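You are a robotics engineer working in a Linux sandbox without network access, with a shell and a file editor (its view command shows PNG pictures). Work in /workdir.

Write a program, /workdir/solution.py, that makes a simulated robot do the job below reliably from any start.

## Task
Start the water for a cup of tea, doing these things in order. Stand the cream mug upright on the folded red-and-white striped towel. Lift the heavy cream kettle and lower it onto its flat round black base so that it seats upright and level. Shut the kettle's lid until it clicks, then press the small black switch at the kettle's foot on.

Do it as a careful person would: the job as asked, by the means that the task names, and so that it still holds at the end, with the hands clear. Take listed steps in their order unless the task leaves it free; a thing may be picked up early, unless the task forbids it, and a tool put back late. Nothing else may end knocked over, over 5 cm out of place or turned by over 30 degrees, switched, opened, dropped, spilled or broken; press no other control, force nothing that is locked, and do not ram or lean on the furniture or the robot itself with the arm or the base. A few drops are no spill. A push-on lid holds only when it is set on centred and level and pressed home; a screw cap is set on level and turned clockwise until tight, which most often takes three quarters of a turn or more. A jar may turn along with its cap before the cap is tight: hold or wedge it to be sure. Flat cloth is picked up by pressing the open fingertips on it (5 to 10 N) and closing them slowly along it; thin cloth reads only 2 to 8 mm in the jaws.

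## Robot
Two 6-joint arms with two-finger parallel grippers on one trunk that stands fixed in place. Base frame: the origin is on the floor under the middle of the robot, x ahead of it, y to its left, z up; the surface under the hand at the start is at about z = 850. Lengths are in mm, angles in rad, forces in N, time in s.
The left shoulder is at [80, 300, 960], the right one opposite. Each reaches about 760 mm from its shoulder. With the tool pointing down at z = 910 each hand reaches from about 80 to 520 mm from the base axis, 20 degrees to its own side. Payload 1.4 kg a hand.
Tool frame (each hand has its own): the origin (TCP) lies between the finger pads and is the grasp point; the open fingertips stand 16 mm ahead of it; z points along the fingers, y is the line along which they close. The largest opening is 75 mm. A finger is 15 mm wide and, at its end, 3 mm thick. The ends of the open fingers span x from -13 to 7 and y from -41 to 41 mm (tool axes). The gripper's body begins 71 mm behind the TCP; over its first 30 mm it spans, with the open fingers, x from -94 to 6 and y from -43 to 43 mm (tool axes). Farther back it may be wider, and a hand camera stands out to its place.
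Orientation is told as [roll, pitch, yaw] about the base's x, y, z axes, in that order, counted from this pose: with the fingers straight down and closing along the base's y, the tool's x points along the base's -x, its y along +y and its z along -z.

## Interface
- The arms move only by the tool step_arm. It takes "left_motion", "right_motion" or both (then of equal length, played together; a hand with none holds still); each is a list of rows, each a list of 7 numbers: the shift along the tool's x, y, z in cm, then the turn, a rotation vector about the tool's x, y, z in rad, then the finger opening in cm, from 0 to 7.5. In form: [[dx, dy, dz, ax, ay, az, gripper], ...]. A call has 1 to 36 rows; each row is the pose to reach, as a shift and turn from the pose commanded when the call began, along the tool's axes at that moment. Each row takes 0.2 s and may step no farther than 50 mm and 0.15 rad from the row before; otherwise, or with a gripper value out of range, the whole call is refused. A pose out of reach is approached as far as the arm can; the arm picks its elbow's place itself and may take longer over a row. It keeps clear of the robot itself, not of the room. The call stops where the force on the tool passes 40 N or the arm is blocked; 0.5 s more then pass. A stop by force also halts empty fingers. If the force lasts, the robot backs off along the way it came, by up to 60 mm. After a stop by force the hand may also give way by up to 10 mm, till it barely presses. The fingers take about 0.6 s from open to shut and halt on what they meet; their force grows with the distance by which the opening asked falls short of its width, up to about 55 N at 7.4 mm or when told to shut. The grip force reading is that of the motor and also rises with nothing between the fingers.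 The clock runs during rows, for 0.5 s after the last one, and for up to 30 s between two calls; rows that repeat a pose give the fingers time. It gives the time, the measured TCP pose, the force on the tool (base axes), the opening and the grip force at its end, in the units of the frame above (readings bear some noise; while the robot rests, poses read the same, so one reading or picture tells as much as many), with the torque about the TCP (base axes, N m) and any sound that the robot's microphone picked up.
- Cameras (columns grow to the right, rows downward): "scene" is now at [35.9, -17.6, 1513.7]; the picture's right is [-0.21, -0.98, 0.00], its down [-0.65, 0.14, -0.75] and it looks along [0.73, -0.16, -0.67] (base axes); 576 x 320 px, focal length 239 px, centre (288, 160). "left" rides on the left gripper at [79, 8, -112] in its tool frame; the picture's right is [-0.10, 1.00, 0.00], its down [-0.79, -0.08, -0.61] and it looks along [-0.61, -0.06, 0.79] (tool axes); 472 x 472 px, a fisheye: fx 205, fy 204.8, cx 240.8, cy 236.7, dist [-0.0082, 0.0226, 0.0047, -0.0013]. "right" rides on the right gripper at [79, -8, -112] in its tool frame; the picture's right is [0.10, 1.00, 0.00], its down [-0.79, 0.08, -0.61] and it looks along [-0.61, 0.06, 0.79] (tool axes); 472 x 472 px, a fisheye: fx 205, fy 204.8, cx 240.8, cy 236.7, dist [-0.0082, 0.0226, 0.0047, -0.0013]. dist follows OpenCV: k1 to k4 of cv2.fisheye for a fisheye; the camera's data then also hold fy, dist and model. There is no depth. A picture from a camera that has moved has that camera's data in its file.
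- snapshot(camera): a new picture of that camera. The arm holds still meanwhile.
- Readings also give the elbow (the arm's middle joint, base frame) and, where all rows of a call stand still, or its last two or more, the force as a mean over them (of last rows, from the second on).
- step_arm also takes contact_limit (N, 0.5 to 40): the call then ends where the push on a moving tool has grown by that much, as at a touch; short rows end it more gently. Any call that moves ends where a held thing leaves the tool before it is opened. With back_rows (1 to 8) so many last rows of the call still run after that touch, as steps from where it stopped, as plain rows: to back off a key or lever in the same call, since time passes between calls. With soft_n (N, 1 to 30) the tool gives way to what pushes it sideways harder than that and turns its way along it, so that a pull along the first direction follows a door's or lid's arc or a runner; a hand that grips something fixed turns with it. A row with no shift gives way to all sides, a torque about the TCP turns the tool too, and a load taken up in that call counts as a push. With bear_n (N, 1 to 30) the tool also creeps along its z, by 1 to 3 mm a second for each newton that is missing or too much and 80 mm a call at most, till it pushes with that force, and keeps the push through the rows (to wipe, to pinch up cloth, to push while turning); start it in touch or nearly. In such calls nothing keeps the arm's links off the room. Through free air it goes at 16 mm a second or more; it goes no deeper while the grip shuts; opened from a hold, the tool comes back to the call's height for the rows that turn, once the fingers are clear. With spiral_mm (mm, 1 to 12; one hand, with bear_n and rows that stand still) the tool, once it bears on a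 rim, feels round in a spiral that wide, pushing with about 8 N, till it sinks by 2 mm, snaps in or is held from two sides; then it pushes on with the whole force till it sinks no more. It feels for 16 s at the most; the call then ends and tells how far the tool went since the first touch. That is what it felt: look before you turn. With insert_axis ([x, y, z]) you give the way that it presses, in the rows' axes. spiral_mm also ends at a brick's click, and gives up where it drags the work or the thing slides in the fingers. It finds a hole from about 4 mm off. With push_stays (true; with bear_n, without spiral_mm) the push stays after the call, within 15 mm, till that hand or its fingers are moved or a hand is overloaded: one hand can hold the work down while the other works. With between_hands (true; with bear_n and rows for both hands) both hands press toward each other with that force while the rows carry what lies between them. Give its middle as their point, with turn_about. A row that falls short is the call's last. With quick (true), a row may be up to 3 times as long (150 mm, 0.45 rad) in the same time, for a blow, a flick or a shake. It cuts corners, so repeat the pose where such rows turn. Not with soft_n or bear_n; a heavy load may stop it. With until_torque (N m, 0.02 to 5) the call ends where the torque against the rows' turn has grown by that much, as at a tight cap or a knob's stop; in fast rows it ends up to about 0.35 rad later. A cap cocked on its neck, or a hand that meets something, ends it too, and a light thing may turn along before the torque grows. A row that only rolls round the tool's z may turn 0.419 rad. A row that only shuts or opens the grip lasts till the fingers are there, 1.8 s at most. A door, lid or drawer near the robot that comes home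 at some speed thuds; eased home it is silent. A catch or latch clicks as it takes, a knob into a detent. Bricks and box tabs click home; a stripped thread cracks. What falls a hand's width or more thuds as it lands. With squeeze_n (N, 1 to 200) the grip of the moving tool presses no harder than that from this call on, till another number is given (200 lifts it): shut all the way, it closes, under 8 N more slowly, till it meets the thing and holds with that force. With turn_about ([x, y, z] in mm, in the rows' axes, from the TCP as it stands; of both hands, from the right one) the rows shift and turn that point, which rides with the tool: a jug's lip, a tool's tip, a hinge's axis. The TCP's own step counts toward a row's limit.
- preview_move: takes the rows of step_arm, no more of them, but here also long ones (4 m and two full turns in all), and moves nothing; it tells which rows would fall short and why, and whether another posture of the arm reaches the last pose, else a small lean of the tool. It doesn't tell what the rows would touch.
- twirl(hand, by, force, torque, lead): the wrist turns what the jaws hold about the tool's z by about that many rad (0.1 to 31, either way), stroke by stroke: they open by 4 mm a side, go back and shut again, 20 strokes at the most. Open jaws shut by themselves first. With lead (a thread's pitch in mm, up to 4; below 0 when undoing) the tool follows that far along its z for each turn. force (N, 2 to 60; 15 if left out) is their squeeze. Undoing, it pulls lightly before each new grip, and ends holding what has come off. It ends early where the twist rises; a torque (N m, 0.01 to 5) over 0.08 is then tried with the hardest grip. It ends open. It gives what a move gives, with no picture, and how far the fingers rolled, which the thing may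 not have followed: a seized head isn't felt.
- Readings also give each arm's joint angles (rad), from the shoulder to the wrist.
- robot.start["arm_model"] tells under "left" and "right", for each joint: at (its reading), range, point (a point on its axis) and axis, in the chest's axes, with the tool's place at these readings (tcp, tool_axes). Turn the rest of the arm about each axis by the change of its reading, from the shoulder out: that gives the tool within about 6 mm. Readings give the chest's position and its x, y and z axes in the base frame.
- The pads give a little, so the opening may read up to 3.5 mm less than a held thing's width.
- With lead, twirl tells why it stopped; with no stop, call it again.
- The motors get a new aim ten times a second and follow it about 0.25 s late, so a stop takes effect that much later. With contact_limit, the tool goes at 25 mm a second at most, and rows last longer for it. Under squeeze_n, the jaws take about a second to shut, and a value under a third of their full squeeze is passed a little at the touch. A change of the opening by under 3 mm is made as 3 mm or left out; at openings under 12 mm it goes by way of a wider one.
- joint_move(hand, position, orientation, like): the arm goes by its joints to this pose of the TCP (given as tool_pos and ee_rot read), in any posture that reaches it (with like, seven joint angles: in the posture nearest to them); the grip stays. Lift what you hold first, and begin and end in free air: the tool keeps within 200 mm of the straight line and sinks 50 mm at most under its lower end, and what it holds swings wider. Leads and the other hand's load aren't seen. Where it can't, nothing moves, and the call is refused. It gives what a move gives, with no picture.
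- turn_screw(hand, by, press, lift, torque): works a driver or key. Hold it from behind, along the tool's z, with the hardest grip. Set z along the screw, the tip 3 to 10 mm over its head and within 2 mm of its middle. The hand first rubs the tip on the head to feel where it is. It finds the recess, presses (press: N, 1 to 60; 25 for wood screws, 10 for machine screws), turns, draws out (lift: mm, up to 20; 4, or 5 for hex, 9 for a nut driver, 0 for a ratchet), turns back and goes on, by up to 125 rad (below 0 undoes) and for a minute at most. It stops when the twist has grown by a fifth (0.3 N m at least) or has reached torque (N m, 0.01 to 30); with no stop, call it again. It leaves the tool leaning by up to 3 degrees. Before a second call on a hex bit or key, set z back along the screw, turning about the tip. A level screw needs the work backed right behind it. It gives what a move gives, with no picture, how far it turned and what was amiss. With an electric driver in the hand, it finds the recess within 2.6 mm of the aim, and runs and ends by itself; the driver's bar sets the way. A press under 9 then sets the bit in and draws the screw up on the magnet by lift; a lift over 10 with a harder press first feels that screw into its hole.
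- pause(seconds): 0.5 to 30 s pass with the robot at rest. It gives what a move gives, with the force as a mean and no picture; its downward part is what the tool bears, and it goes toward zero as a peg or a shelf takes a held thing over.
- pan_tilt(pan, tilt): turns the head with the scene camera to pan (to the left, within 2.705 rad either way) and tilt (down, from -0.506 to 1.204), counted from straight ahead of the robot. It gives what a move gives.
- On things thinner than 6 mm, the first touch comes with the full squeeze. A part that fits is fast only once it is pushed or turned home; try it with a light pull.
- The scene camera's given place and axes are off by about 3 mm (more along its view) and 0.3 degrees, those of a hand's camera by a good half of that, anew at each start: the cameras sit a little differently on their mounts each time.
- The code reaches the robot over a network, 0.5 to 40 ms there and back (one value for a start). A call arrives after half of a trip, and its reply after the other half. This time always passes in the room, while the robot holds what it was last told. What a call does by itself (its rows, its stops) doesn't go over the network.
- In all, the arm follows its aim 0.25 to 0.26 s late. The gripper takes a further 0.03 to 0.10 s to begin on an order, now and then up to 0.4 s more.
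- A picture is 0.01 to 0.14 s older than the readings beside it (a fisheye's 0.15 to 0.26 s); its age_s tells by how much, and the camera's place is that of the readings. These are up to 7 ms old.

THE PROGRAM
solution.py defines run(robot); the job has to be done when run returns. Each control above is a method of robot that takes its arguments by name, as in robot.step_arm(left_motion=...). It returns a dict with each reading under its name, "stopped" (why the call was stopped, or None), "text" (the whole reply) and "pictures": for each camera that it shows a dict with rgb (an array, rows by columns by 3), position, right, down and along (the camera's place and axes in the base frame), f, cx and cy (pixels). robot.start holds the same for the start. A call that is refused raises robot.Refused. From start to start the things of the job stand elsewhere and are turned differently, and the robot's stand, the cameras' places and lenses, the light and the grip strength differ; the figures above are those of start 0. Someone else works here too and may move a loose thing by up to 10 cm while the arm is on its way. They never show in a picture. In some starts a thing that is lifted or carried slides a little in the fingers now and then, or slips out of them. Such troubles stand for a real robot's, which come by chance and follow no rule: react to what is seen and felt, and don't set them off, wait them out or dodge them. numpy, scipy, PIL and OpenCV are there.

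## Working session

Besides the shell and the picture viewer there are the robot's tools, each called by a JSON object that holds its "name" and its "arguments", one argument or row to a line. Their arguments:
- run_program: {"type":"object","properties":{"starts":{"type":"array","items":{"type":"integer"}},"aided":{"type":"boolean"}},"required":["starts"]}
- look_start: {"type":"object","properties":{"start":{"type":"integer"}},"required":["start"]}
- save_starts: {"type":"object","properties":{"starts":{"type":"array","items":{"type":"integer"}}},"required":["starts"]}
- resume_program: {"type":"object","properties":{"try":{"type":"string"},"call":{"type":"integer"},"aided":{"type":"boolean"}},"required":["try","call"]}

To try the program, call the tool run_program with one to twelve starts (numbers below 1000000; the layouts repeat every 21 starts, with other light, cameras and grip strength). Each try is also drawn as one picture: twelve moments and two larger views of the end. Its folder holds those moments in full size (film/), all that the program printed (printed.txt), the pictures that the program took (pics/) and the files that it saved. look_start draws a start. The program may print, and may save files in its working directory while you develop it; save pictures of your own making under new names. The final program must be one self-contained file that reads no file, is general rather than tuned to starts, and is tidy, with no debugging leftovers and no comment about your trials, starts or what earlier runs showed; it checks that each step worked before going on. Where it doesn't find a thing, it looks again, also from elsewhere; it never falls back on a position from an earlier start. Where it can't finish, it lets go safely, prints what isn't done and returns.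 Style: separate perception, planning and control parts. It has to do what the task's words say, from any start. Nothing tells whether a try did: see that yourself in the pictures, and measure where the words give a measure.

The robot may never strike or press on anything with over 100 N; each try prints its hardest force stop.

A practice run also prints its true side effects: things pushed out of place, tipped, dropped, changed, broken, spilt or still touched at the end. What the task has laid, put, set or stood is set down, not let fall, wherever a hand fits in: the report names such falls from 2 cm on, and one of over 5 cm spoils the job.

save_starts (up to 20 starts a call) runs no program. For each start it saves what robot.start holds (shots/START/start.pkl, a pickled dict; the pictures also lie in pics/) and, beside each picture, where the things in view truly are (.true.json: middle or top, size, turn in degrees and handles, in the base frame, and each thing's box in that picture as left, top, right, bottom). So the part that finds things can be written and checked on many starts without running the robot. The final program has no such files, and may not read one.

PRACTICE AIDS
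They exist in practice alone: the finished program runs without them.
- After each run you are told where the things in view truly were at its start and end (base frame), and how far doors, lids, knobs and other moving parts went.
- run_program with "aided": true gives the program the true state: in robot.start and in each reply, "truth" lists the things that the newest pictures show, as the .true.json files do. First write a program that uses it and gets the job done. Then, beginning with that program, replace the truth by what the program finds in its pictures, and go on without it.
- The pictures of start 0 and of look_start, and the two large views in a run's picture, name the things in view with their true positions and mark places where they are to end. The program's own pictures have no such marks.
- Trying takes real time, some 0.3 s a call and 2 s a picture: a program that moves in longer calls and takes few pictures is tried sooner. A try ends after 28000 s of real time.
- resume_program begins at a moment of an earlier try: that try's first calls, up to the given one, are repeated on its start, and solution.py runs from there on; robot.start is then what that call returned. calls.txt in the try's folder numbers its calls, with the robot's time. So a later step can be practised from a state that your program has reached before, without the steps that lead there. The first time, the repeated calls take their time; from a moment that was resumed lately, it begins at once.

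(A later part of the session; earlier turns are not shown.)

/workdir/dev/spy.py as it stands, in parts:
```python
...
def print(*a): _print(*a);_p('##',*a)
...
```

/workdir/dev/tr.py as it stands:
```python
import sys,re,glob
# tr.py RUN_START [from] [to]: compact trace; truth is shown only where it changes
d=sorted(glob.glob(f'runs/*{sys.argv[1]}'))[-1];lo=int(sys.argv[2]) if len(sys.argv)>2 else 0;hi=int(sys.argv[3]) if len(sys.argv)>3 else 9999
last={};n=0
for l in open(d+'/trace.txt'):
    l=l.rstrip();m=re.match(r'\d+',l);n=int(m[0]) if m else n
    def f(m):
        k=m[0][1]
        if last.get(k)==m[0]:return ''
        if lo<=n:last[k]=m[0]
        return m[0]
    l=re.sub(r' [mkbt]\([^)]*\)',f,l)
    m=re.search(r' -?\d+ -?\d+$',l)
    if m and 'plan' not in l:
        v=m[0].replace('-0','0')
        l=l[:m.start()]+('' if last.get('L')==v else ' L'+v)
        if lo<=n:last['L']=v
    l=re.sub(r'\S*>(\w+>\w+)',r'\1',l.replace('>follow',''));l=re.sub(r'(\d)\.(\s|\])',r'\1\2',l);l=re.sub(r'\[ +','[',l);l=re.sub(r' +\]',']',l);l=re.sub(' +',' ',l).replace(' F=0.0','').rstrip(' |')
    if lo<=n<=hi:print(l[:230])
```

{"name": "run_program", "arguments": {
  "starts": [0,3],
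  "aided": true
}}

```text
start 0: the program ran to its end; ended at 114 s after 100 calls; force stops 0; side effects: kettle base was pushed out of place; kettle is still touched; picture: runs/018_start0/film.png
truly, at the start (base frame, mm): mug middle [463.0, -151.0, 897.0], turned 106.0 degrees; folded tea towel middle [487.0, 132.0, 858.0], turned -137.0 degrees; kettle middle [669.0, -136.0, 948.0], turned -85.0 degrees; kettle base top [712.0, -389.0, 867.0], turned -175.0 degrees; kettle lid middle [672.0, -157.0, 1106.0], turned to 81.9 degrees (shut 0.0, open 82.0); kettle switch middle [575.0, -167.0, 872.0], turned to -0.0 degrees (shut 0.0, open 14.0); tasting bowl middle [467.0, 381.0, 878.0], turned 5.0 degrees; tasting bowl middle [456.0, 521.0, 878.0], turned 5.0 degrees; wooden spoon middle [540.0, -518.0, 858.0], turned -85.0 degrees; tasting counter fifth bay top drawer middle [547.0, 214.0, 706.0], slid to -0.0 (shut 0.0, open 336.0); kettle base middle [712.0, -389.0, 861.0], turned 95.0 degrees; tasting bowl middle [444.0, 660.0, 878.0], turned 5.0 degrees; tasting counter sixth door middle [460.0, -388.0, 461.0], turned to 0.0 degrees (shut 0.0, open 92.0); rice cooker heat dial middle [755.0, 322.0, 902.0], turned to 210.0 degrees (shut 210.0, open 0.0)
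truly, at the end (base frame, mm): mug middle [464.0, 130.0, 914.0], turned 124.0 degrees; folded tea towel middle [487.0, 132.0, 858.0], turned -137.0 degrees; kettle middle [683.0, -415.0, 954.0], turned -106.0 degrees; kettle base top [732.0, -541.0, 868.0], turned -158.0 degrees; kettle lid middle [692.0, -441.0, 1112.0], turned to 81.8 degrees (shut 0.0, open 82.0); kettle switch middle [577.0, -409.0, 888.0], turned to 0.0 degrees (shut 0.0, open 14.0); kettle base middle [732.0, -541.0, 863.0], turned 112.0 degrees; wooden spoon middle [540.0, -518.0, 858.0], turned -85.0 degrees; tasting bowl middle [467.0, 381.0, 878.0], turned 5.0 degrees; saucepan middle [937.0, -464.0, 899.0], turned -85.0 degrees; saucepan lid middle [930.0, -381.0, 965.0], turned -85.0 degrees; tasting bowl middle [456.0, 521.0, 878.0], turned 5.0 degrees; tasting counter fifth bay top drawer middle [547.0, 214.0, 706.0], slid to -0.0 (shut 0.0, open 336.0); blender speed dial middle [921.0, -184.0, 935.0], turned to 0.0 degrees (shut 0.0, open 120.0); rice cooker heat dial middle [755.0, 322.0, 902.0], turned to 210.0 degrees (shut 210.0, open 0.0)
truly, parts that move: kettle lid turns from 0 (shut) to 82 (open) degrees: 81.9 at the start, 81.8 to 81.9 on the way, 81.8 at the end; kettle switch turns from 0 (shut) to 14 (open) degrees: -0 at the start, -0 to -0 on the way, 0 at the end; tasting counter fifth bay top drawer slides from 0 (shut) to 336 (open) mm: -0 at the start, -0 to -0 on the way, -0 at the end; tasting counter sixth door turns from 0 (shut) to 92 (open) degrees: 0 at the start, 0 to 0 on the way, 0 at the end; rice cooker heat dial turns from 210 (shut) to 0 (open) degrees: 210 at the start, 210 to 210 on the way, 210 at the end; blender speed dial turns from 0 (shut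) to 120 (open) degrees: 0 at the start, 0 to 0 on the way, 0 at the end
Trouble before the kettle sits on its base: the robot refused a call: row 1 steps farther than a row can; nothing moved.
Trouble before the kettle sits on its base: the robot refused a call: row 1 steps farther than a row can; nothing moved.
Trouble before the kettle sits on its base: the robot refused a call: row 1 steps farther than a row can; nothing moved.
Trouble before the kettle sits on its base: the robot refused a call: row 1 steps farther than a row can; nothing moved.
Trouble before the kettle sits on its base: the robot refused a call: row 1 steps farther than a row can; nothing moved.
Trouble before the kettle sits on its base: the robot refused a call: row 1 steps farther than a row can; nothing moved.
Trouble before the kettle sits on its base: the robot refused a call: row 1 steps farther than a row can; nothing moved.
Trouble before the kettle sits on its base: the robot refused a call: row 1 steps farther than a row can; nothing moved.
Trouble before the kettle sits on its base: the robot refused a call: row 1 steps farther than a row can; nothing moved.
Not done: the kettle sits on its base; the lid is shut; the switch is on.
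cpu 10s

start 3: the program crashed; ended at 147 s after 80 calls; force stops 0; side effects: kettle is still touched; picture: runs/018_start3/film.png
truly, at the start (base frame, mm): mug middle [461.0, -155.0, 897.0], turned -117.0 degrees; folded tea towel middle [622.0, 268.0, 858.0], turned 53.0 degrees; kettle middle [677.0, 8.0, 948.0], turned -176.0 degrees; kettle base top [682.0, -352.0, 867.0], turned -108.0 degrees; kettle lid middle [656.0, 6.0, 1106.0], turned to 81.9 degrees (shut 0.0, open 82.0); kettle switch middle [648.0, 103.0, 872.0], turned to -0.0 degrees (shut 0.0, open 14.0); tasting bowl middle [573.0, 510.0, 878.0], turned -6.0 degrees; kettle base middle [682.0, -352.0, 861.0], turned 162.0 degrees; wooden spoon middle [468.0, -572.0, 858.0], turned -96.0 degrees; tasting counter fifth bay top drawer middle [605.0, 147.0, 706.0], slid to -0.0 (shut 0.0, open 336.0); tasting bowl middle [587.0, 649.0, 878.0], turned -6.0 degrees; rice cooker heat dial middle [829.0, 217.0, 902.0], turned to 210.0 degrees (shut 210.0, open 0.0); tasting counter sixth door middle [413.0, -430.0, 461.0], turned to 0.0 degrees (shut 0.0, open 92.0)
truly, at the end (base frame, mm): mug middle [609.0, 252.0, 914.0], turned -88.0 degrees; folded tea towel middle [622.0, 268.0, 858.0], turned 53.0 degrees; kettle middle [676.0, 8.0, 948.0], turned -176.0 degrees; kettle base top [682.0, -352.0, 867.0], turned -108.0 degrees; kettle lid middle [655.0, 6.0, 1106.0], turned to 81.9 degrees (shut 0.0, open 82.0); kettle switch middle [645.0, 103.0, 872.0], turned to 0.0 degrees (shut 0.0, open 14.0); tasting counter fifth bay top drawer middle [605.0, 147.0, 706.0], slid to -0.0 (shut 0.0, open 336.0); rice cooker heat dial middle [829.0, 217.0, 902.0], turned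 to 210.0 degrees (shut 210.0, open 0.0); blender speed dial middle [921.0, -127.0, 935.0], turned to 0.0 degrees (shut 0.0, open 120.0); kettle base middle [682.0, -352.0, 861.0], turned 162.0 degrees; tasting bowl middle [573.0, 510.0, 878.0], turned -6.0 degrees; tasting bowl middle [587.0, 649.0, 878.0], turned -6.0 degrees; rice cooker middle [959.0, 204.0, 945.0], turned -96.0 degrees; rice cooker lid middle [959.0, 204.0, 1065.0], turned -96.0 degrees; saucepan lid middle [895.0, -322.0, 965.0], turned -96.0 degrees; blender middle [1013.0, -136.0, 925.0], turned -96.0 degrees
truly, parts that move: kettle lid turns from 0 (shut) to 82 (open) degrees: 81.9 at the start, 81.9 to 81.9 on the way, 81.9 at the end; kettle switch turns from 0 (shut) to 14 (open) degrees: -0 at the start, -0 to -0 on the way, 0 at the end; tasting counter fifth bay top drawer slides from 0 (shut) to 336 (open) mm: -0 at the start, -0 to -0 on the way, -0 at the end; rice cooker heat dial turns from 210 (shut) to 0 (open) degrees: 210 at the start, 210 to 210 on the way, 210 at the end; tasting counter sixth door turns from 0 (shut) to 92 (open) degrees: 0 at the start, 0 to 0 on the way, 0 at the end; blender speed dial turns from 0 (shut) to 120 (open) degrees: 0 at the start, 0 to 0 on the way, 0 at the end; tasting counter fifth bay middle drawer slides from 0 (shut) to 336 (open) mm: 0 at the start, 0 to 0 on the way, 0 at the end
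Trouble before the mug stands on the towel: the left hand's camera doesn't show the mug where it was.
cpu 15s
Traceback (most recent call last):
  File "solution.py", line 1743, in run
    try:_J.run()
        ~~~~~~^^
  File "solution.py", line 1355, in run
    steps[undone[0]][1]()
    ~~~~~~~~~~~~~~~~~~~^^
  File "solution.py", line 1608, in seat_kettle
    self.slide(goal)
    ~~~~~~~~~~^^^^^^
  File "solution.py", line 1474, in slide
    hand.follow(self.path_to(goal), 6.0)
                ~~~~~~~~~~~~^^^^^^
  File "solution.py", line 1495, in path_to
    path = self.planners[held.hand.side].carry(held.thing, goal, held.in_hand, self.view.others(held.thing.name), held.lifted)
                                                                                                                  ^^^^^^^^^^^
AttributeError: 'Held' object has no attribute 'lifted'
```

```bash
cd /workdir && python3 dev/tr.py _start0 28 75; python3 dev/tr.py _start3 5 22
```

```text
28 45s r5 let_go>set_opening p=[503 101 949] off=[1.3 1.9 8.4][1.2 -0.6 0.1] w=36.4 right hand out of reach, approached as far as the arm can: r m(475,114,867 y124 t0) k(666,-105,850 y-85 t0) b(712,-389) t(487,132) L 82 0
29 48s r12 let_go>withdraw p=[484 88 997] off=[-3.9 -2.3 -1.3][2.3 -1.7 0] w=36.4
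30 50s r8 let_go>withdraw p=[431 49 1059] off=[-5.9 -6.4 -9.4][2 -1.4 -0] w=36.4
31 56s r28 rest>travel p=[263 -515 1035] off=[-8.7 -2.7 -35.2][2.5 -1.8 -0.1] w=36.4
32 survey base(723,-385,850 y0 t0.0) towel(478,124,850 y45 t0.0) kettle(675,-98,850 y-85 t0.0) mug(479,119,867 y125 t0.0) b62/62 k154/161 m63/67
 plan kettle right lift tilt 70 phi -88 goal [723 -385 867] -105
33 64s l24 watch>travel p=[360 233 1081] off=[0.3 1.3 1.3][0.2 -0.7 0.1] w=75.0
34 align left True err [4.5 3.5 -9.3][-2.4 3.2 1.2] kettle(674,-100,850 y-86 t0.0) b49/53 k84/102 m42/50
35 68s r19 approach>travel p=[529 -241 961] off=[-2.5 -2.7 -17.4][2.3 -1.4 -0.3] w=48.4
36 align right True err [13.4 -1.6 -8.7][-0.1 1.7 2.4] kettle(674,-100,850 y-85 t0.0) b57/62 k107/137
37 71s r11 approach>settle p=[625 -233 925] off=[0.4 -1.6 -7.7][2.2 -2.3 -0.3] w=48.4
38 72s r2 approach>settle p=[628 -232 931] off=[2.6 -0.7 -1.9][1.6 -2.3 0.2] w=48.4
39 73s r2 approach>settle p=[629 -233 942] off=[3.6 -1.2 9.4][1.2 -3.1 -0.3] w=48.4
40 74s r2 approach>settle p=[628 -230 941] off=[3.2 1 7.5][1 -2.8 -0.4] w=48.4
41 align right True err [13.3 -0.5 -9.2][-0.2 1.8 2.3] kettle(674,-100,850 y-84 t0.0) b41/45 k78/107
42 75s r2 take_hold>settle p=[630 -232 939] off=[2.8 0.3 5.9][0.9 -2.6 0.1] w=48.4
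43 76s r2 take_hold>settle p=[630 -230 939] off=[3 1.7 6.4][0.7 -2.7 0.1] w=48.4
44 77s r2 take_hold>settle p=[630 -233 940] off=[3.5 -0.9 7.4][0.7 -2.8 -0.1] w=48.4
45 78s r2 take_hold>settle p=[630 -231 940] off=[3.1 1.1 7.4][0.7 -2.8 -0.1] w=48.4
46 81s r15 take_hold>settle p=[706 -221 949] off=[0.3 -0 15.6][0.6 -3.1 -0.1] w=48.4 k(670,-105,850 y-82 t0)
47 82s r2 take_hold>settle p=[709 -220 940] off=[2.9 1.1 6.8][0.5 -2.6 -0.1] w=48.4 k(671,-105,850 y-81 t0)
48 83s r2 take_hold>settle p=[709 -220 938] off=[3.2 1.1 4.8][0.7 -2.6 0.5] w=48.4
49 84s r2 take_hold>settle p=[708 -220 939] off=[2.2 0.8 5.9][0.5 -2.1 0.3] w=48.4
50 align right True err [10.4 -0.2 -10.8][-0.2 2 2.9] kettle(677,-100,850 y-82 t0.0) b26/29 k45/59
51 85s r3 take_hold>settle p=[715 -220 936] off=[1.6 -0.6 2.6][0.4 -1.9 -0.1] w=48.4 k(674,-105,850 y-78 t0)
52 86s r2 take_hold>settle p=[715 -219 936] off=[1.6 0.7 2.7][0.4 -1.9 -0] w=48.4 k(675,-105,850 y-78 t0)
53 87s r2 take_hold>settle p=[715 -219 936] off=[1.7 0.5 2.6][0.4 -1.9 -0] w=48.4
54 88s r2 take_hold>settle p=[715 -219 936] off=[1.8 0.5 2.5][0.4 -2 -0] w=48.4
55 90s r5 take_hold>set_opening p=[716 -222 936] off=[2.3 -2 2.8][-1.8 -2.3 0.3] w=21.9 k(674,-105,850 y-77 t0)
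56 inhand True kettle(677,-102,850 y-78 t0.4) slide [0 -2.1 -0.5][0.3 0.2 3.9] k30/47
57 93s r13 seat_kettle>lift p=[717 -222 942] off=[1.4 -0.5 6.6][1.6 -4.3 -0.6] F=11.2 w=21.9 k(671,-106,848 y-76 t1)
58 96s r11 seat_kettle>lift p=[711 -228 972] off=[-4.2 -6.4 7.7][1 -2.9 -1.5] F=14.0 w=21.9 k(667,-110,874 y-77 t1)
59 97s r3 bring>settle p=[708 -225 959] off=[-7.7 -3.7 -4.7][0.6 -0.7 -0.9] F=12.0 w=21.9 k(663,-110,862 y-76 t3)
60 98s r2 bring>settle p=[707 -222 946] off=[-8.3 -0.6 -18.1][0.1 0.7 -0.3] F=10.5 w=21.9 k(662,-108,849 y-76 t4)
61 99s r2 bring>settle p=[708 -224 945] off=[-7.7 -3.1 -18.9][0 0.8 -0.6] F=9.4 w=21.9 k(662,-108,848 y-76 t4)
62 100s r2 bring>settle p=[708 -222 945] off=[-8 -0.9 -19.3][0.1 0.9 -0.4] F=8.5 w=21.9
63 inhand True kettle(666,-103,859 y-78 t2.4) slide [-3 -0.3 0.7][0 1.6 -0] k29/46
65 track (True, True) kettle(664,-104,854 y-76 t3.8) base(723,-385,850 y0 t0.0) b11/13 k127/130 m62/67 ; b16/24 k55/74 m42/50
66 106s r27 seat_kettle>carry p=[699 -489 935] off=[-4.8 20.3 -40.1][3.5 3.2 2.9] F=7.5 w=21.8 k(704,-359,843 y-101 t4) b(739,-514)
67 107s r2 bring>settle p=[697 -494 938] off=[-5.8 15.1 -38][2.8 3 1.9] F=7.5 w=21.8 k(706,-365,845 y-102 t4) b(740,-521)
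68 108s r2 bring>settle p=[696 -498 939] off=[-7.3 10.9 -37][2.2 3.1 1.4] F=7.1 w=21.8 k(705,-369,846 y-102 t3) b(740,-526)
69 109s r2 bring>settle p=[694 -503 940] off=[-9 6.3 -35.6][1.6 3.3 0.9] F=6.7 w=21.8 k(704,-374,847 y-103 t3) b(740,-531)
70 110s r2 bring>settle p=[693 -505 940] off=[-10 4.3 -35.5][1.4 3.4 0.2] F=6.7 w=21.8 k(706,-376,847 y-104 t3) b(741,-534)
71 inhand True kettle(708,-378,854 y-105 t2.8) slide [0.8 1.3 -0.4][-0.1 -0.9 -0.1] k34/47
73 track (True, True) kettle(717,-372,848 y-104 t2.8) base(726,-383,850 y0 t0.0) b29/41 k117/125 m62/67 ; b30/43 k94/115 m33/50
74 112s r4 seat_kettle>carry p=[694 -504 933] off=[-13.2 4 -42.6][1.5 4.2 -0.6] F=6.6 w=21.8 k(699,-382,847 y-106 t4) b(736,-539)
75 113s r2 bring>settle p=[687 -507 940] off=[-20.5 1.5 -36.5][1.2 5.6 -0.6] F=6.6 w=21.8 k(692,-385,849 y-106 t6) b(732,-541)
## Trouble before the kettle sits on its base: the robot refused a call: row 1 steps farther than a row can; nothing moved.
6 survey base(682,-349,850 y0 t0.0) towel(614,256,850 y52 t0.0) kettle(710,12,850 y-176 t0.0) mug(473,-137,850 y-120 t0.0) b62/62 k146/152 m63/67 | m(470,-138,850 y-117 t0) k(708,10,850 y-176 t0) b(682,-352) t(622,268) L 82 0
 plan mug left lift tilt 45 phi -90 goal [614 256 867] -90
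7 22s l29 approach>travel p=[425 -71 1052] off=[0.9 -1.4 0.9][-0.3 -0.3 0] w=36.0
8 align left True err [-0.7 -10.1 10.9][1.3 -4.6 -0.3] mug(472,-137,850 y-117 t0.0) b55/61 k131/139 m59/68
9 25s l12 approach>settle p=[476 -99 982] off=[-0.6 0.2 0.7][0.2 0.2 0.1] w=36.0 m(479,-212,850 y-117 t0)
10 align left False err [-0.7 -10.1 10.9][1.3 -4.6 -0.3] mug(472,-137,850 y-117 t0.0) b10/33 k126/132 m5/68
## Trouble before the mug stands on the towel: the left hand's camera doesn't show the mug where it was.
11 27s l8 stand_back>withdraw p=[421 -71 1047] off=[0.1 0.7 -4.5][0.4 0.6 0.1] w=36.0
12 34s l29 rest>travel p=[270 510 1068] off=[-2.4 -2.4 -1.7][-0.3 0.5 -0.1] w=36.0
13 survey base(682,-349,850 y0 t0.0) towel(614,256,850 y52 t0.0) kettle(710,12,850 y-176 t0.0) mug(481,-211,850 y-119 t0.0) b62/62 k146/152 m65/67
 plan mug right lift tilt 35 phi -45 goal [481 -111 850] -119
14 39s r16 approach>travel p=[400 -198 1050] off=[3.9 0.2 -0.2][0.2 -0.2 -0.4] w=36.0
15 align right True err [-0.7 -0.9 -6][-1.7 1.4 -0] mug(479,-211,850 y-118 t0.0) b61/62 k75/84 m60/68
16 42s r10 approach>settle p=[453 -183 978] off=[-0.5 -1 -1.6][-0.2 0.3 -0.1] w=36.0
17 align right True err [0.2 1.4 -5.3][-1.8 1.6 0.3] mug(479,-211,850 y-118 t0.0) b53/59 k58/68 m54/65
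18 44s r2 take_hold>settle p=[451 -184 976] off=[-1.2 -0.9 -3.5][-0.3 0.3 -0.2] w=36.0
19 46s r10 take_hold>settle p=[469 -179 928] off=[-0.5 -1.6 -2.3][0.3 0.2 -0.2] w=36.0
20 align right True err [0.9 1.4 -6][-1.8 1.5 0.3] mug(478,-211,850 y-120 t0.0) b31/48 k47/54 m46/61
21 48s r5 take_hold>set_opening p=[469 -178 925] off=[-1.3 -0.9 -4.7][0.4 0.6 -0.1] w=6.8 m(480,-214,850 y-117 t1)
22 inhand True mug(479,-214,851 y-122 t0.2) slide [0.8 -2.7 0.8][-0.2 -0 -2] m44/57
```

```bash
cd /workdir && python3 dev/tr.py _start0 0 27 | cut -c1-200; grep -n "out of reach" runs/018_start0/trace.txt | cut -c1-200 | head -3; python3 dev/tr.py _start3 23 80 | cut -c1-180
```

```text
1 2s l10 stand_back>withdraw p=[306 300 1017] off=[-1.2 0.2 2.2][0 -0.1 0.2] w=75.0 m(468,-169,850 y106 t0) k(666,-105,850 y-85 t0) b(712,-389) t(487,132) L 82 0
2 5s r10 stand_back>withdraw p=[396 -301 1016] off=[-1.2 0.2 1.9][-0.2 0.3 -0.1] w=75.0
3 8s l11 rest>travel p=[275 514 1067] off=[3 1.9 -2.6][-0.1 0.2 -0.4] w=75.0
4 11s r12 rest>travel p=[272 -512 1069] off=[0.3 0.3 -0.6][0.1 -0.1 0.5] w=75.0
6 survey base(723,-385,850 y0 t0.0) towel(478,124,850 y45 t0.0) kettle(675,-98,850 y-85 t0.0) mug(477,-166,850 y108 t0.0) b62/62 k153/161 m62/65
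 plan mug right lift tilt 45 phi 90 goal [478 124 867] 123
7 18s r15 approach>travel p=[417 -224 1045] off=[0.5 -0.9 -5.7][-0 0.9 -0.1] w=36.0
8 align right True err [7.5 -1.4 -5.6][1.3 1.1 2.1] mug(477,-166,850 y107 t0.0) b60/62 k64/76 m56/68
9 21s r10 approach>settle p=[474 -204 978] off=[0.2 -1 -2.7][0.1 0.4 0.3] w=36.0
10 align right True err [8 -2.1 -6.6][1.2 1.2 2.2] mug(476,-166,850 y106 t0.0) b62/62 k39/53 m56/67
11 22s r2 take_hold>settle p=[473 -204 979] off=[-0.2 -0.8 -2.1][-0.2 0.2 0.2] w=36.0
12 24s r10 take_hold>settle p=[490 -199 928] off=[-0.7 -0.5 -2.5][-0.1 0.4 -0.1] w=36.0
13 align right True err [9.5 -1.9 -7.3][1 1.5 2.2] mug(476,-166,850 y106 t0.0) b61/62 k13/17 m44/60
14 26s r5 take_hold>set_opening p=[492 -198 927] off=[-0.4 -0.4 -2.8][-0.1 0.4 -0.1] w=9.5 m(469,-170,850 y106 t1)
15 inhand True mug(477,-166,850 y105 t0.4) slide [0.9 -0.3 0.5][0.4 0 -0.8] m43/56
16 28s r4 place_mug>lift p=[493 -197 928] off=[1.4 0.5 0.5][-0.1 -0.4 -0.1] F=2.4 w=9.5 m(471,-170,850 y106 t0)
17 30s r8 place_mug>lift p=[493 -198 946] off=[1 -0.3 0.3][0.1 0.1 -0.1] F=3.0 w=9.5 m(470,-170,867 y106 t1)
18 31s r2 bring>settle p=[494 -197 949] off=[2 0.1 2.5][-0.2 -0.5 0.1] F=3.1 w=9.5 m(471,-170,869 y106 t0)
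19 inhand True mug(480,-166,871 y105 t1.0) slide [0.1 0.1 -0.2][0.4 -0.4 0] m45/56
20 37s r27 place_mug>carry p=[501 100 960] off=[-1.1 0.2 0.7][0.2 -0.4 -0.3] F=3.1 w=9.4 m(473,111,876 y124 t1)
21 38s r2 bring>settle p=[502 99 960] off=[0.3 -0.5 0.6][0.2 -0.2 -0.2] F=3.1 w=9.4
24 inhand True mug(479,124,883 y124 t0.6) slide [-0.1 0 0.3][0.3 -0.1 0.7] m44/56
25 39s r2 bring>settle p=[502 100 960] off=[-0.4 -0 1.6][0.1 -0.1 -0.1] F=3.1 w=9.4 m(473,111,875 y123 t2)
26 41s r9 place_mug>set_down p=[502 103 950] off=[-0.1 2.9 9.8][0.9 -0.9 -0.1] F=3.1 w=9.4 m(474,114,866 y123 t1)
27 43s r5 place_mug>set_down p=[503 101 947] off=[1.4 1.5 7.1][1.1 -0.5 0.1] w=9.4 m(475,114,866 y124 t0)
26:28 45s r5 place_mug>let_go>set_opening p=[503. 101. 949.] off=[1.3 1.9 8.4][ 1.2 -0.6  0.1] F=0.0 w=36.4 right hand out of reach, approached as far as the arm can: r m(475,114,867 y124 t0) k(666,-1
23 50s r4 place_mug>lift p=[469 -179 925] off=[-0 -0.7 0.3][0.2 0 0] F=2.4 w=6.8 m(479,-214,850 y-117 t1) k(708,10,850 y-176 t0) b(682,-352) t(622,268) L 82 0
24 52s r8 place_mug>lift p=[469 -178 943] off=[-0.3 0 0.1][0.4 0.1 -0.1] F=3.0 w=6.8 m(479,-214,867 y-117 t0)
25 52s r2 bring>settle p=[469 -178 943] off=[-0.4 0.5 0.4][-0.1 -0.1 -0.2] F=3.1 w=6.8 m(479,-215,867 y-117 t0)
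26 inhand True mug(478,-214,869 y-122 t0.2) slide [-0.2 0.1 -0.2][0.1 -0.1 0] m47/57
27 55s r10 place_mug>carry p=[472 -74 946] off=[1.3 1.2 1.6][0.2 0 -0.1] F=3.1 w=6.8 m(485,-113,870 y-115 t1)
28 56s r2 bring>settle p=[472 -75 943] off=[1.5 0.6 -0.6][0.3 -0.3 -0.1] F=3.1 w=6.8 m(485,-114,867 y-115 t1)
29 inhand True mug(483,-110,869 y-118 t0.7) slide [0.3 -0.1 -0.2][-0.4 -0.4 1.4] m42/57
30 57s r3 bring>settle p=[472 -75 937] off=[0.7 0.2 -2][0.2 0 0] F=3.1 w=6.8 m(483,-113,861 y-116 t0)
31 60s r9 place_mug>set_down p=[472 -74 925] off=[0.9 1.1 4.6][0.2 -0.2 0] F=3.1 w=6.8 m(484,-113,850 y-116 t0)
32 61s r5 place_mug>set_down p=[472 -75 925] off=[0.3 0.8 4.2][0.3 -0.4 -0] w=6.8 m(483,-113,850 y-116 t1)
33 64s r5 let_go>set_opening p=[471 -74 925] off=[-0.1 1.3 4.9][0.3 -0.4 0] w=35.6 m(484,-112,850 y-116 t0)
34 67s r11 let_go>withdraw p=[454 -78 974] off=[0.5 -0.5 -0.8][0.2 0.6 0] w=35.6
35 69s r8 let_go>withdraw p=[394 -96 1045] off=[-0.5 0.2 0.4][0.2 0.3 -0.1] w=35.6
36 73s r20 rest>travel p=[272 -510 1069] off=[-0.1 2.3 -1.1][0.3 0.5 0.2] w=35.6
37 survey base(682,-349,850 y0 t0.0) towel(614,256,850 y52 t0.0) kettle(710,12,850 y-176 t0.0) mug(487,-111,850 y-119 t0.0) b62/62 k145/152 m63/67
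 plan mug left lift tilt 45 phi -90 goal [614 256 867] -89
38 82s l28 approach>travel p=[441 -47 1053] off=[3 -2.8 1.8][-0.5 -0.4 0.2] w=36.0
39 align left True err [-0.6 -9.5 10.3][1.5 -4.7 -0.2] mug(486,-112,850 y-117 t0.0) b59/62 k118/129 m60/68
40 85s l11 approach>settle p=[491 -75 983] off=[1.4 -0.8 1.8][-0.3 -0.4 0.2] w=36.0
41 align left True err [0.5 -12.7 8.9][1.5 -4.5 -0.4] mug(487,-112,850 y-115 t0.0) b32/36 k126/128 m59/68
42 86s l2 take_hold>settle p=[488 -74 975] off=[-2.2 1.3 -5.9][0.7 1 0.1] w=36.0
43 87s l2 take_hold>settle p=[490 -75 978] off=[-0.3 0.3 -3][0.4 0.3 0] w=36.0
44 89s l10 take_hold>settle p=[504 -83 930] off=[-1.8 0.2 -1.5][0.4 0.4 0.2] w=36.0
45 align left True err [0.7 -12.9 9.4][1.5 -4.1 -0.3] mug(487,-112,850 y-115 t0.0) b0/26 k119/124 m42/61
46 91s l5 take_hold>set_opening p=[505 -83 931] off=[-0.7 -0.3 -0.2][0.1 0.3 -0.5] w=7.4 m(489,-117,849 y-107 t2)
47 inhand True mug(492,-118,852 y-107 t0.5) slide [5.1 -5.4 1.5][-0.4 -0.4 8.2] m42/55
48 93s l4 place_mug>lift p=[506 -84 932] off=[0.2 -0.8 0.9][-0.4 -0 -0.1] F=2.4 w=7.4 m(490,-118,849 y-107 t2)
49 95s l8 place_mug>lift p=[507 -85 949] off=[0.3 -1.3 -1.2][0 -0.2 -0.2] F=3.0 w=7.4 m(491,-117,865 y-107 t1)
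50 96s l2 bring>settle p=[505 -83 947] off=[-1.3 1.4 -3][-0 0.6 -0.1] F=2.9 w=7.4 m(488,-115,863 y-107 t1)
51 inhand True mug(491,-117,866 y-107 t1.4) slide [1 -0.6 -0.8][-1.3 -1.2 -0.5] m43/55
52 104s l36 place_mug>carry p=[617 291 961] off=[-1 -0.9 -2.2][-0.2 0.2 -0.2] F=2.9 w=7.1 m(608,268,879 y-88 t0)
53 104s l1 place_mug>carry p=[616 292 961] off=[-1.6 -0.1 -2.4][-0.1 0.4 -0.1] F=2.9 w=7.1 m(607,269,878 y-88 t0)
54 106s l2 bring>settle p=[615 293 960] off=[-3.4 1.2 -3.6][0.1 0.8 0.2] F=2.9 w=7.1 m(606,271,877 y-88 t1)
57 inhand True mug(610,258,879 y-87 t0.7) slide [-0.1 0.4 0.6][0.2 -0.2 1.1] m47/55
58 107s l2 bring>settle p=[618 291 963] off=[-1.1 -0.2 1.7][-0.3 0.1 0.2] F=2.9 w=7.1 m(610,268,881 y-89 t0)
59 109s l9 place_mug>set_down p=[617 293 948] off=[-1.8 1.6 4.7][-0.1 -0.6 0.2] F=2.9 w=7.1 m(608,271,866 y-89 t1)
60 110s l4 place_mug>set_down p=[617 292 948] off=[-2.2 0.3 4][0.2 -0.3 0.1] w=7.1
61 112s l5 let_go>set_opening p=[617 291 948] off=[-2 0.1 4.2][0.2 -0.4 0.1] w=36.0 m(608,271,867 y-88 t0)
62 115s l11 let_go>withdraw p=[595 296 994] off=[-0.9 0.3 -2.9][0 0.3 0] w=36.0
63 117s l8 let_go>withdraw p=[535 305 1072] off=[0.7 -0.3 4.7][0.2 -1.1 -0] w=36.0
64 121s l15 rest>travel p=[272 511 1069] off=[-0.8 -1.6 -0.6][0.4 -0.5 0.2] w=36.0
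65 survey base(682,-349,850 y0 t0.0) towel(614,256,850 y52 t0.0) kettle(710,12,850 y-176 t0.0) mug(612,272,867 y-92 t0.0) b62/62 k146/152 m64/68
 plan kettle right slide tilt 70 phi -30 goal [610 12 850] -76
66 131s r30 approach>travel p=[451 71 979] off=[-0.1 0.3 0.6][0.2 0.6 -0.2] w=47.7
67 align right True err [7.9 -3.6 -1.3][-2.8 2.7 -0.6] kettle(712,13,850 y-177 t0.0) b59/62 k106/123 m21/56
68 134s r11 approach>settle p=[533 35 928] off=[0.3 -0.3 -4.8][-0.6 0.2 -0.1] w=47.7
69 135s r2 approach>settle p=[531 33 926] off=[-1.8 -2.3 -6.7][-1.1 1 -0.1] w=47.7
70 136s r2 approach>settle p=[531 34 928] off=[-1.6 -1.5 -4.8][-0.7 0.8 -0.1] w=47.7
71 137s r2 approach>settle p=[533 36 934] off=[0.5 0.1 0.8][0.3 -0.1 -0.2] w=47.7
72 align right True err [9.3 -0.1 -5.4][-2.8 2.5 -0.7] kettle(711,15,850 y-178 t0.0) b62/62 k87/98 m3/32
73 138s r2 take_hold>settle p=[534 40 946] off=[1.1 1.8 12.5][0.8 -0.7 0.3] w=47.7
74 139s r2 take_hold>settle p=[533 38 934] off=[0.4 0.4 0.6][0.8 -0.5 -0] w=47.7
75 143s r15 take_hold>settle p=[607 1 938] off=[3.6 0.7 4.9][0.9 -1.3 0.1] w=47.7
76 144s r2 take_hold>settle p=[605 2 935] off=[0.9 1.1 1.5][0.5 -0.4 -0.1] w=47.7
77 align right True err [8.2 1.3 -4.9][-2.4 2.8 -1.1] kettle(712,16,850 y-178 t0.0) b60/62 k72/88
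78 146s r5 take_hold>set_opening p=[603 2 935] off=[0.5 0.2 1.4][-0.9 0.3 0.5] w=20.5 k(707,10,849 y-176 t0)
79 inhand True kettle(712,15,850 y-177 t0.5) slide [-0.1 -0.7 0.5][0.2 -0.5 0.4] k67/79
80 147s r5 seat_kettle>slide p=[602 3 937] off=[-0.4 1.2 2.1][-0.4 0.1 0.4] F=3.5 w=20.5 k(707,10,850 y-176 t0)
```

```bash
cd /workdir && cat > solution.py <<'EOF'
def run(robot):
    f=lambda r:print([l for l in r['text'].split('\n') if not l.startswith(('left_','chest','head','truth'))])
    f(robot.start)
    print(robot.preview_move(right_motion=[[0,0,0,0,0,0,3.6]]*2)['text'][:600])
    f(robot.step_arm(right_motion=[[0,0,0,0,0,0,3.6]]*5))
    f(robot.step_arm(right_motion=[[0,0,0,0,0,0,3.6]]*2))
EOF
```

```text
(no output)
```

{"name": "resume_program", "arguments": {
  "try": "018_start0",
  "call": 27
}}

```text
start 0: the program ran to its end; ended at 45 s after 3 calls; force stops 0; side effects: none; picture: runs/019_start0/film.png
truly, at the start (base frame, mm): mug middle [463.0, -151.0, 897.0], turned 106.0 degrees; folded tea towel middle [487.0, 132.0, 858.0], turned -137.0 degrees; kettle middle [669.0, -136.0, 948.0], turned -85.0 degrees; kettle base top [712.0, -389.0, 867.0], turned -175.0 degrees; kettle lid middle [672.0, -157.0, 1106.0], turned to 81.9 degrees (shut 0.0, open 82.0); kettle switch middle [575.0, -167.0, 872.0], turned to -0.0 degrees (shut 0.0, open 14.0); tasting bowl middle [467.0, 381.0, 878.0], turned 5.0 degrees; tasting bowl middle [456.0, 521.0, 878.0], turned 5.0 degrees; wooden spoon middle [540.0, -518.0, 858.0], turned -85.0 degrees; tasting counter fifth bay top drawer middle [547.0, 214.0, 706.0], slid to -0.0 (shut 0.0, open 336.0); kettle base middle [712.0, -389.0, 861.0], turned 95.0 degrees; tasting bowl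 middle [444.0, 660.0, 878.0], turned 5.0 degrees; tasting counter sixth door middle [460.0, -388.0, 461.0], turned to 0.0 degrees (shut 0.0, open 92.0); rice cooker heat dial middle [755.0, 322.0, 902.0], turned to 210.0 degrees (shut 210.0, open 0.0)
truly, at the end (base frame, mm): mug middle [464.0, 130.0, 914.0], turned 124.0 degrees; folded tea towel middle [487.0, 132.0, 858.0], turned -137.0 degrees; kettle middle [669.0, -136.0, 948.0], turned -85.0 degrees; kettle base top [712.0, -389.0, 867.0], turned -175.0 degrees; kettle lid middle [672.0, -157.0, 1106.0], turned to 81.9 degrees (shut 0.0, open 82.0); kettle switch middle [575.0, -167.0, 872.0], turned to -0.0 degrees (shut 0.0, open 14.0); tasting bowl middle [456.0, 521.0, 878.0], turned 5.0 degrees; tasting counter fifth bay top drawer middle [547.0, 214.0, 706.0], slid to -0.0 (shut 0.0, open 336.0); tasting bowl middle [467.0, 381.0, 878.0], turned 5.0 degrees; tasting bowl middle [444.0, 660.0, 878.0], turned 5.0 degrees; rice cooker heat dial middle [755.0, 322.0, 902.0], turned to 210.0 degrees (shut 210.0, open 0.0); tasting bowl middle [433.0, 800.0, 878.0], turned 5.0 degrees
truly, parts that move: kettle lid turns from 0 (shut) to 82 (open) degrees: 81.9 at the start, 81.9 to 81.9 on the way, 81.9 at the end; kettle switch turns from 0 (shut) to 14 (open) degrees: -0 at the start, -0 to -0 on the way, -0 at the end; tasting counter fifth bay top drawer slides from 0 (shut) to 336 (open) mm: -0 at the start, -0 to -0 on the way, -0 at the end; tasting counter sixth door turns from 0 (shut) to 92 (open) degrees: 0 at the start, 0 to 0 on the way, 0 at the end; rice cooker heat dial turns from 210 (shut) to 0 (open) degrees: 210 at the start, 210 to 210 on the way, 210 at the end; blender speed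 dial turns from 0 (shut) to 120 (open) degrees: 0 at the start, 0 to 0 on the way, 0 at the end
['time_s: 42.8', 'right_tool_pos: [494.9, 96.3, 954.9]', 'right_ee_rot: [-0.031, -0.804, 0.578]', 'right_contact_force: [1.8, 1.9, 4.8]', 'right_ft_torque: [0.07, 0.13, 0.07]', 'right_width: 9.4', 'right_gripper_force: 54.9', 'right_joint angles: [0.778, 0.735, 0.0, 1.086, 0.534, 1.747, 0.141]', 'right_elbow: [200.1, -162.0, 1156.2]', "right joints allow a turn about the tool's z of: [1.92, -2.269]"]
every row is in reach
['time_s: 44.6', 'right_tool_pos: [494.8, 96.5, 955.7]', 'right_ee_rot: [-0.032, -0.807, 0.578]', 'right_contact_force: [-0.3, -0.5, 1.3]', 'right_mean force: [0.24, 0.24, 0.0]', 'right_ft_torque: [0.02, -0.01, 0.03]', 'right_width: 36.4', 'right_gripper_force: 0.0', 'right_joint angles: [0.778, 0.733, 0.0, 1.084, 0.534, 1.747, 0.141]', 'right_elbow: [200.1, -162.0, 1156.2]', "right hand out of reach, approached as far as the arm can: row 1 (row 1: the arm can't take that pose from this posture; short by 0.0 mm and 0.052 rad)", "right joints allow a turn about the tool's z of: [1.92, -2.269]"]
['time_s: 45.5', 'right_tool_pos: [494.8, 96.5, 955.7]', 'right_ee_rot: [-0.032, -0.807, 0.578]', 'right_contact_force: [-1.1, -0.2, -0.3]', 'right_mean force: [-0.54, -0.44, -0.09]', 'right_ft_torque: [-0.05, -0.03, -0.01]', 'right_width: 36.4', 'right_gripper_force: 0.0', 'right_joint angles: [0.778, 0.733, 0.0, 1.084, 0.534, 1.747, 0.141]', 'right_elbow: [200.1, -162.0, 1156.2]', "right joints allow a turn about the tool's z of: [1.92, -2.269]"]
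```

```bash
cd /workdir && cat > solution.py <<'EOF'
def run(robot):
    f=lambda r:print([l[6:] for l in r['text'].split('\n') if l.startswith(('right_tool','right_ee','right_joint a','right hand'))])
    f(robot.start)
    f(robot.step_arm(right_motion=[[0,0,0,0,0,0,0]]*2))
    f(robot.step_arm(right_motion=[[0,0,-.01*k,0,0,0,3.6] for k in range(1,6)]))
    f(robot.step_arm(right_motion=[[-.5*k,0,-.5*k,0,0,0,3.6] for k in range(1,9)]))
    f(robot.step_arm(right_motion=[[0,0,0,0,0,0,0]]*5))
    f(robot.step_arm(right_motion=[[0,0,0,0,0,0,3.6]]*5))
    f(robot.step_arm(right_motion=[[-.5*k,0,-.5*k,0,0,0,3.6] for k in range(1,4)]))
EOF
```

```text
(no output)
```

{"name": "resume_program", "arguments": {
  "try": "018_start0",
  "call": 27
}}

```text
start 0: the program ran to its end; ended at 53 s after 6 calls; force stops 0; side effects: none; picture: runs/020_start0/film.png
truly, at the start (base frame, mm): mug middle [463.0, -151.0, 897.0], turned 106.0 degrees; folded tea towel middle [487.0, 132.0, 858.0], turned -137.0 degrees; kettle middle [669.0, -136.0, 948.0], turned -85.0 degrees; kettle base top [712.0, -389.0, 867.0], turned -175.0 degrees; kettle lid middle [672.0, -157.0, 1106.0], turned to 81.9 degrees (shut 0.0, open 82.0); kettle switch middle [575.0, -167.0, 872.0], turned to -0.0 degrees (shut 0.0, open 14.0); tasting bowl middle [467.0, 381.0, 878.0], turned 5.0 degrees; tasting bowl middle [456.0, 521.0, 878.0], turned 5.0 degrees; wooden spoon middle [540.0, -518.0, 858.0], turned -85.0 degrees; tasting counter fifth bay top drawer middle [547.0, 214.0, 706.0], slid to -0.0 (shut 0.0, open 336.0); kettle base middle [712.0, -389.0, 861.0], turned 95.0 degrees; tasting bowl middle [444.0, 660.0, 878.0], turned 5.0 degrees; tasting counter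 sixth door middle [460.0, -388.0, 461.0], turned to 0.0 degrees (shut 0.0, open 92.0); rice cooker heat dial middle [755.0, 322.0, 902.0], turned to 210.0 degrees (shut 210.0, open 0.0)
truly, at the end (base frame, mm): mug middle [464.0, 130.0, 914.0], turned 124.0 degrees; folded tea towel middle [487.0, 132.0, 858.0], turned -137.0 degrees; kettle middle [669.0, -136.0, 948.0], turned -85.0 degrees; kettle base top [712.0, -389.0, 867.0], turned -175.0 degrees; kettle lid middle [672.0, -157.0, 1106.0], turned to 81.9 degrees (shut 0.0, open 82.0); kettle switch middle [575.0, -167.0, 872.0], turned to -0.0 degrees (shut 0.0, open 14.0); tasting bowl middle [456.0, 521.0, 878.0], turned 5.0 degrees; tasting bowl middle [467.0, 381.0, 878.0], turned 5.0 degrees; tasting bowl middle [444.0, 660.0, 878.0], turned 5.0 degrees; tasting counter fifth bay top drawer middle [547.0, 214.0, 706.0], slid to -0.0 (shut 0.0, open 336.0); rice cooker heat dial middle [755.0, 322.0, 902.0], turned to 210.0 degrees (shut 210.0, open 0.0); tasting bowl middle [433.0, 800.0, 878.0], turned 5.0 degrees
truly, parts that move: kettle lid turns from 0 (shut) to 82 (open) degrees: 81.9 at the start, 81.9 to 81.9 on the way, 81.9 at the end; kettle switch turns from 0 (shut) to 14 (open) degrees: -0 at the start, -0 to -0 on the way, -0 at the end; tasting counter fifth bay top drawer slides from 0 (shut) to 336 (open) mm: -0 at the start, -0 to -0 on the way, -0 at the end; tasting counter sixth door turns from 0 (shut) to 92 (open) degrees: 0 at the start, 0 to 0 on the way, 0 at the end; rice cooker heat dial turns from 210 (shut) to 0 (open) degrees: 210 at the start, 210 to 210 on the way, 210 at the end
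['tool_pos: [494.9, 96.3, 954.9]', 'ee_rot: [-0.031, -0.804, 0.578]', 'joint angles: [0.778, 0.735, 0.0, 1.086, 0.534, 1.747, 0.141]']
['tool_pos: [494.9, 96.3, 954.9]', 'ee_rot: [-0.032, -0.803, 0.578]', 'joint angles: [0.778, 0.735, 0.0, 1.086, 0.534, 1.747, 0.141]']
['tool_pos: [492.4, 93.6, 946.2]', 'ee_rot: [-0.04, -0.778, 0.583]', 'joint angles: [0.778, 0.742, 0.0, 1.093, 0.545, 1.747, 0.14]']
['tool_pos: [490.6, 93.3, 995.8]', 'ee_rot: [-0.047, -0.761, 0.59]', 'joint angles: [0.78, 0.782, 0.0, 0.813, 0.799, 1.747, 0.14]']
['tool_pos: [490.9, 93.4, 996.2]', 'ee_rot: [-0.046, -0.765, 0.59]', 'joint angles: [0.78, 0.782, 0.0, 0.815, 0.798, 1.747, 0.138]']
['tool_pos: [490.6, 92.5, 996.0]', 'ee_rot: [-0.047, -0.758, 0.59]', 'joint angles: [0.778, 0.784, 0.0, 0.808, 0.806, 1.747, 0.14]']
['tool_pos: [492.1, 93.8, 1018.2]', 'ee_rot: [-0.045, -0.763, 0.59]', 'joint angles: [0.778, 0.845, 0.0, 0.613, 0.937, 1.745, 0.138]']
```

```bash
cd /workdir && cat > solution.py <<'EOF'
def run(robot):
    f=lambda r:print([l[6:] for l in r['text'].split('\n') if l.startswith(('right_tool','right_ee','right_joint a','right hand'))])
    f(robot.step_arm(right_motion=[[0,0,-.002*k,0,0,0,3.6] for k in range(1,6)]))
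    f(robot.step_arm(right_motion=[[0,0,-.01*k,0,0,0,3.6] for k in range(1,6)]))
    f(robot.step_arm(right_motion=[[-.5*k,0,-.5*k,0,0,0,3.6] for k in range(1,9)]))
EOF
```

```text
(no output)
```

{"name": "resume_program", "arguments": {
  "try": "018_start0",
  "call": 27
}}

```text
start 0: the program ran to its end; ended at 48 s after 3 calls; force stops 0; side effects: none; picture: runs/021_start0/film.png
truly, at the start (base frame, mm): mug middle [463.0, -151.0, 897.0], turned 106.0 degrees; folded tea towel middle [487.0, 132.0, 858.0], turned -137.0 degrees; kettle middle [669.0, -136.0, 948.0], turned -85.0 degrees; kettle base top [712.0, -389.0, 867.0], turned -175.0 degrees; kettle lid middle [672.0, -157.0, 1106.0], turned to 81.9 degrees (shut 0.0, open 82.0); kettle switch middle [575.0, -167.0, 872.0], turned to -0.0 degrees (shut 0.0, open 14.0); tasting bowl middle [467.0, 381.0, 878.0], turned 5.0 degrees; tasting bowl middle [456.0, 521.0, 878.0], turned 5.0 degrees; wooden spoon middle [540.0, -518.0, 858.0], turned -85.0 degrees; tasting counter fifth bay top drawer middle [547.0, 214.0, 706.0], slid to -0.0 (shut 0.0, open 336.0); kettle base middle [712.0, -389.0, 861.0], turned 95.0 degrees; tasting bowl middle [444.0, 660.0, 878.0], turned 5.0 degrees; tasting counter sixth door middle [460.0, -388.0, 461.0], turned to 0.0 degrees (shut 0.0, open 92.0); rice cooker heat dial middle [755.0, 322.0, 902.0], turned to 210.0 degrees (shut 210.0, open 0.0)
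truly, at the end (base frame, mm): mug middle [464.0, 130.0, 914.0], turned 123.0 degrees; folded tea towel middle [487.0, 132.0, 858.0], turned -137.0 degrees; kettle middle [669.0, -136.0, 948.0], turned -85.0 degrees; kettle base top [712.0, -389.0, 867.0], turned -175.0 degrees; kettle lid middle [672.0, -157.0, 1106.0], turned to 81.9 degrees (shut 0.0, open 82.0); tasting bowl middle [456.0, 521.0, 878.0], turned 5.0 degrees; tasting bowl middle [467.0, 381.0, 878.0], turned 5.0 degrees; tasting bowl middle [444.0, 660.0, 878.0], turned 5.0 degrees; tasting counter fifth bay top drawer middle [547.0, 214.0, 706.0], slid to -0.0 (shut 0.0, open 336.0); rice cooker heat dial middle [755.0, 322.0, 902.0], turned to 210.0 degrees (shut 210.0, open 0.0); tasting bowl middle [433.0, 800.0, 878.0], turned 5.0 degrees
truly, parts that move: kettle lid turns from 0 (shut) to 82 (open) degrees: 81.9 at the start, 81.9 to 81.9 on the way, 81.9 at the end; kettle switch turns from 0 (shut) to 14 (open) degrees: -0 at the start, -0 to -0 on the way, -0 at the end; tasting counter fifth bay top drawer slides from 0 (shut) to 336 (open) mm: -0 at the start, -0 to -0 on the way, -0 at the end; tasting counter sixth door turns from 0 (shut) to 92 (open) degrees: 0 at the start, 0 to 0 on the way, 0 at the end; rice cooker heat dial turns from 210 (shut) to 0 (open) degrees: 210 at the start, 210 to 210 on the way, 210 at the end
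['tool_pos: [494.9, 96.5, 955.8]', 'ee_rot: [-0.032, -0.807, 0.578]', 'joint angles: [0.778, 0.733, 0.0, 1.084, 0.534, 1.747, 0.141]', "hand out of reach, approached as far as the arm can: row 1 (row 1: the arm can't take that pose from this posture; short by 0.0 mm and 0.052 rad)"]
['tool_pos: [495.7, 97.0, 944.4]', 'ee_rot: [-0.019, -0.838, 0.567]', 'joint angles: [0.777, 0.709, 0.0, 1.189, 0.419, 1.745, 0.141]']
['tool_pos: [489.2, 91.5, 987.4]', 'ee_rot: [-0.03, -0.799, 0.577]', 'joint angles: [0.778, 0.707, 0.0, 1.0, 0.649, 1.744, 0.141]']
```

```bash
cd /workdir && cat > solution.py <<'EOF'
def run(robot):
    f=lambda r:print([l[6:] for l in r['text'].split('\n') if l.startswith(('right_tool','right_ee','right_joint a','right hand'))])
    f(robot.step_arm(right_motion=[[0,0,0,0,0,0,0]]*5))
    f(robot.step_arm(right_motion=[[0,0,0,0,0,0,3.6]]*5))
    f(robot.step_arm(right_motion=[[0,0,-.01*k,0,0,0,3.6] for k in range(1,6)]))
    f(robot.step_arm(right_motion=[[0,0,0,0,0,0,0]]*5))
    f(robot.step_arm(right_motion=[[.3*k,0,.3*k,0,0,0,0] for k in range(1,6)]))
    f(robot.step_arm(right_motion=[[0,0,0,0,0,0,3.6]]*5))
    f(robot.step_arm(right_motion=[[-.3*k,0,-.3*k,0,0,0,3.6] for k in range(1,6)]))
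EOF
```

```text
(no output)
```

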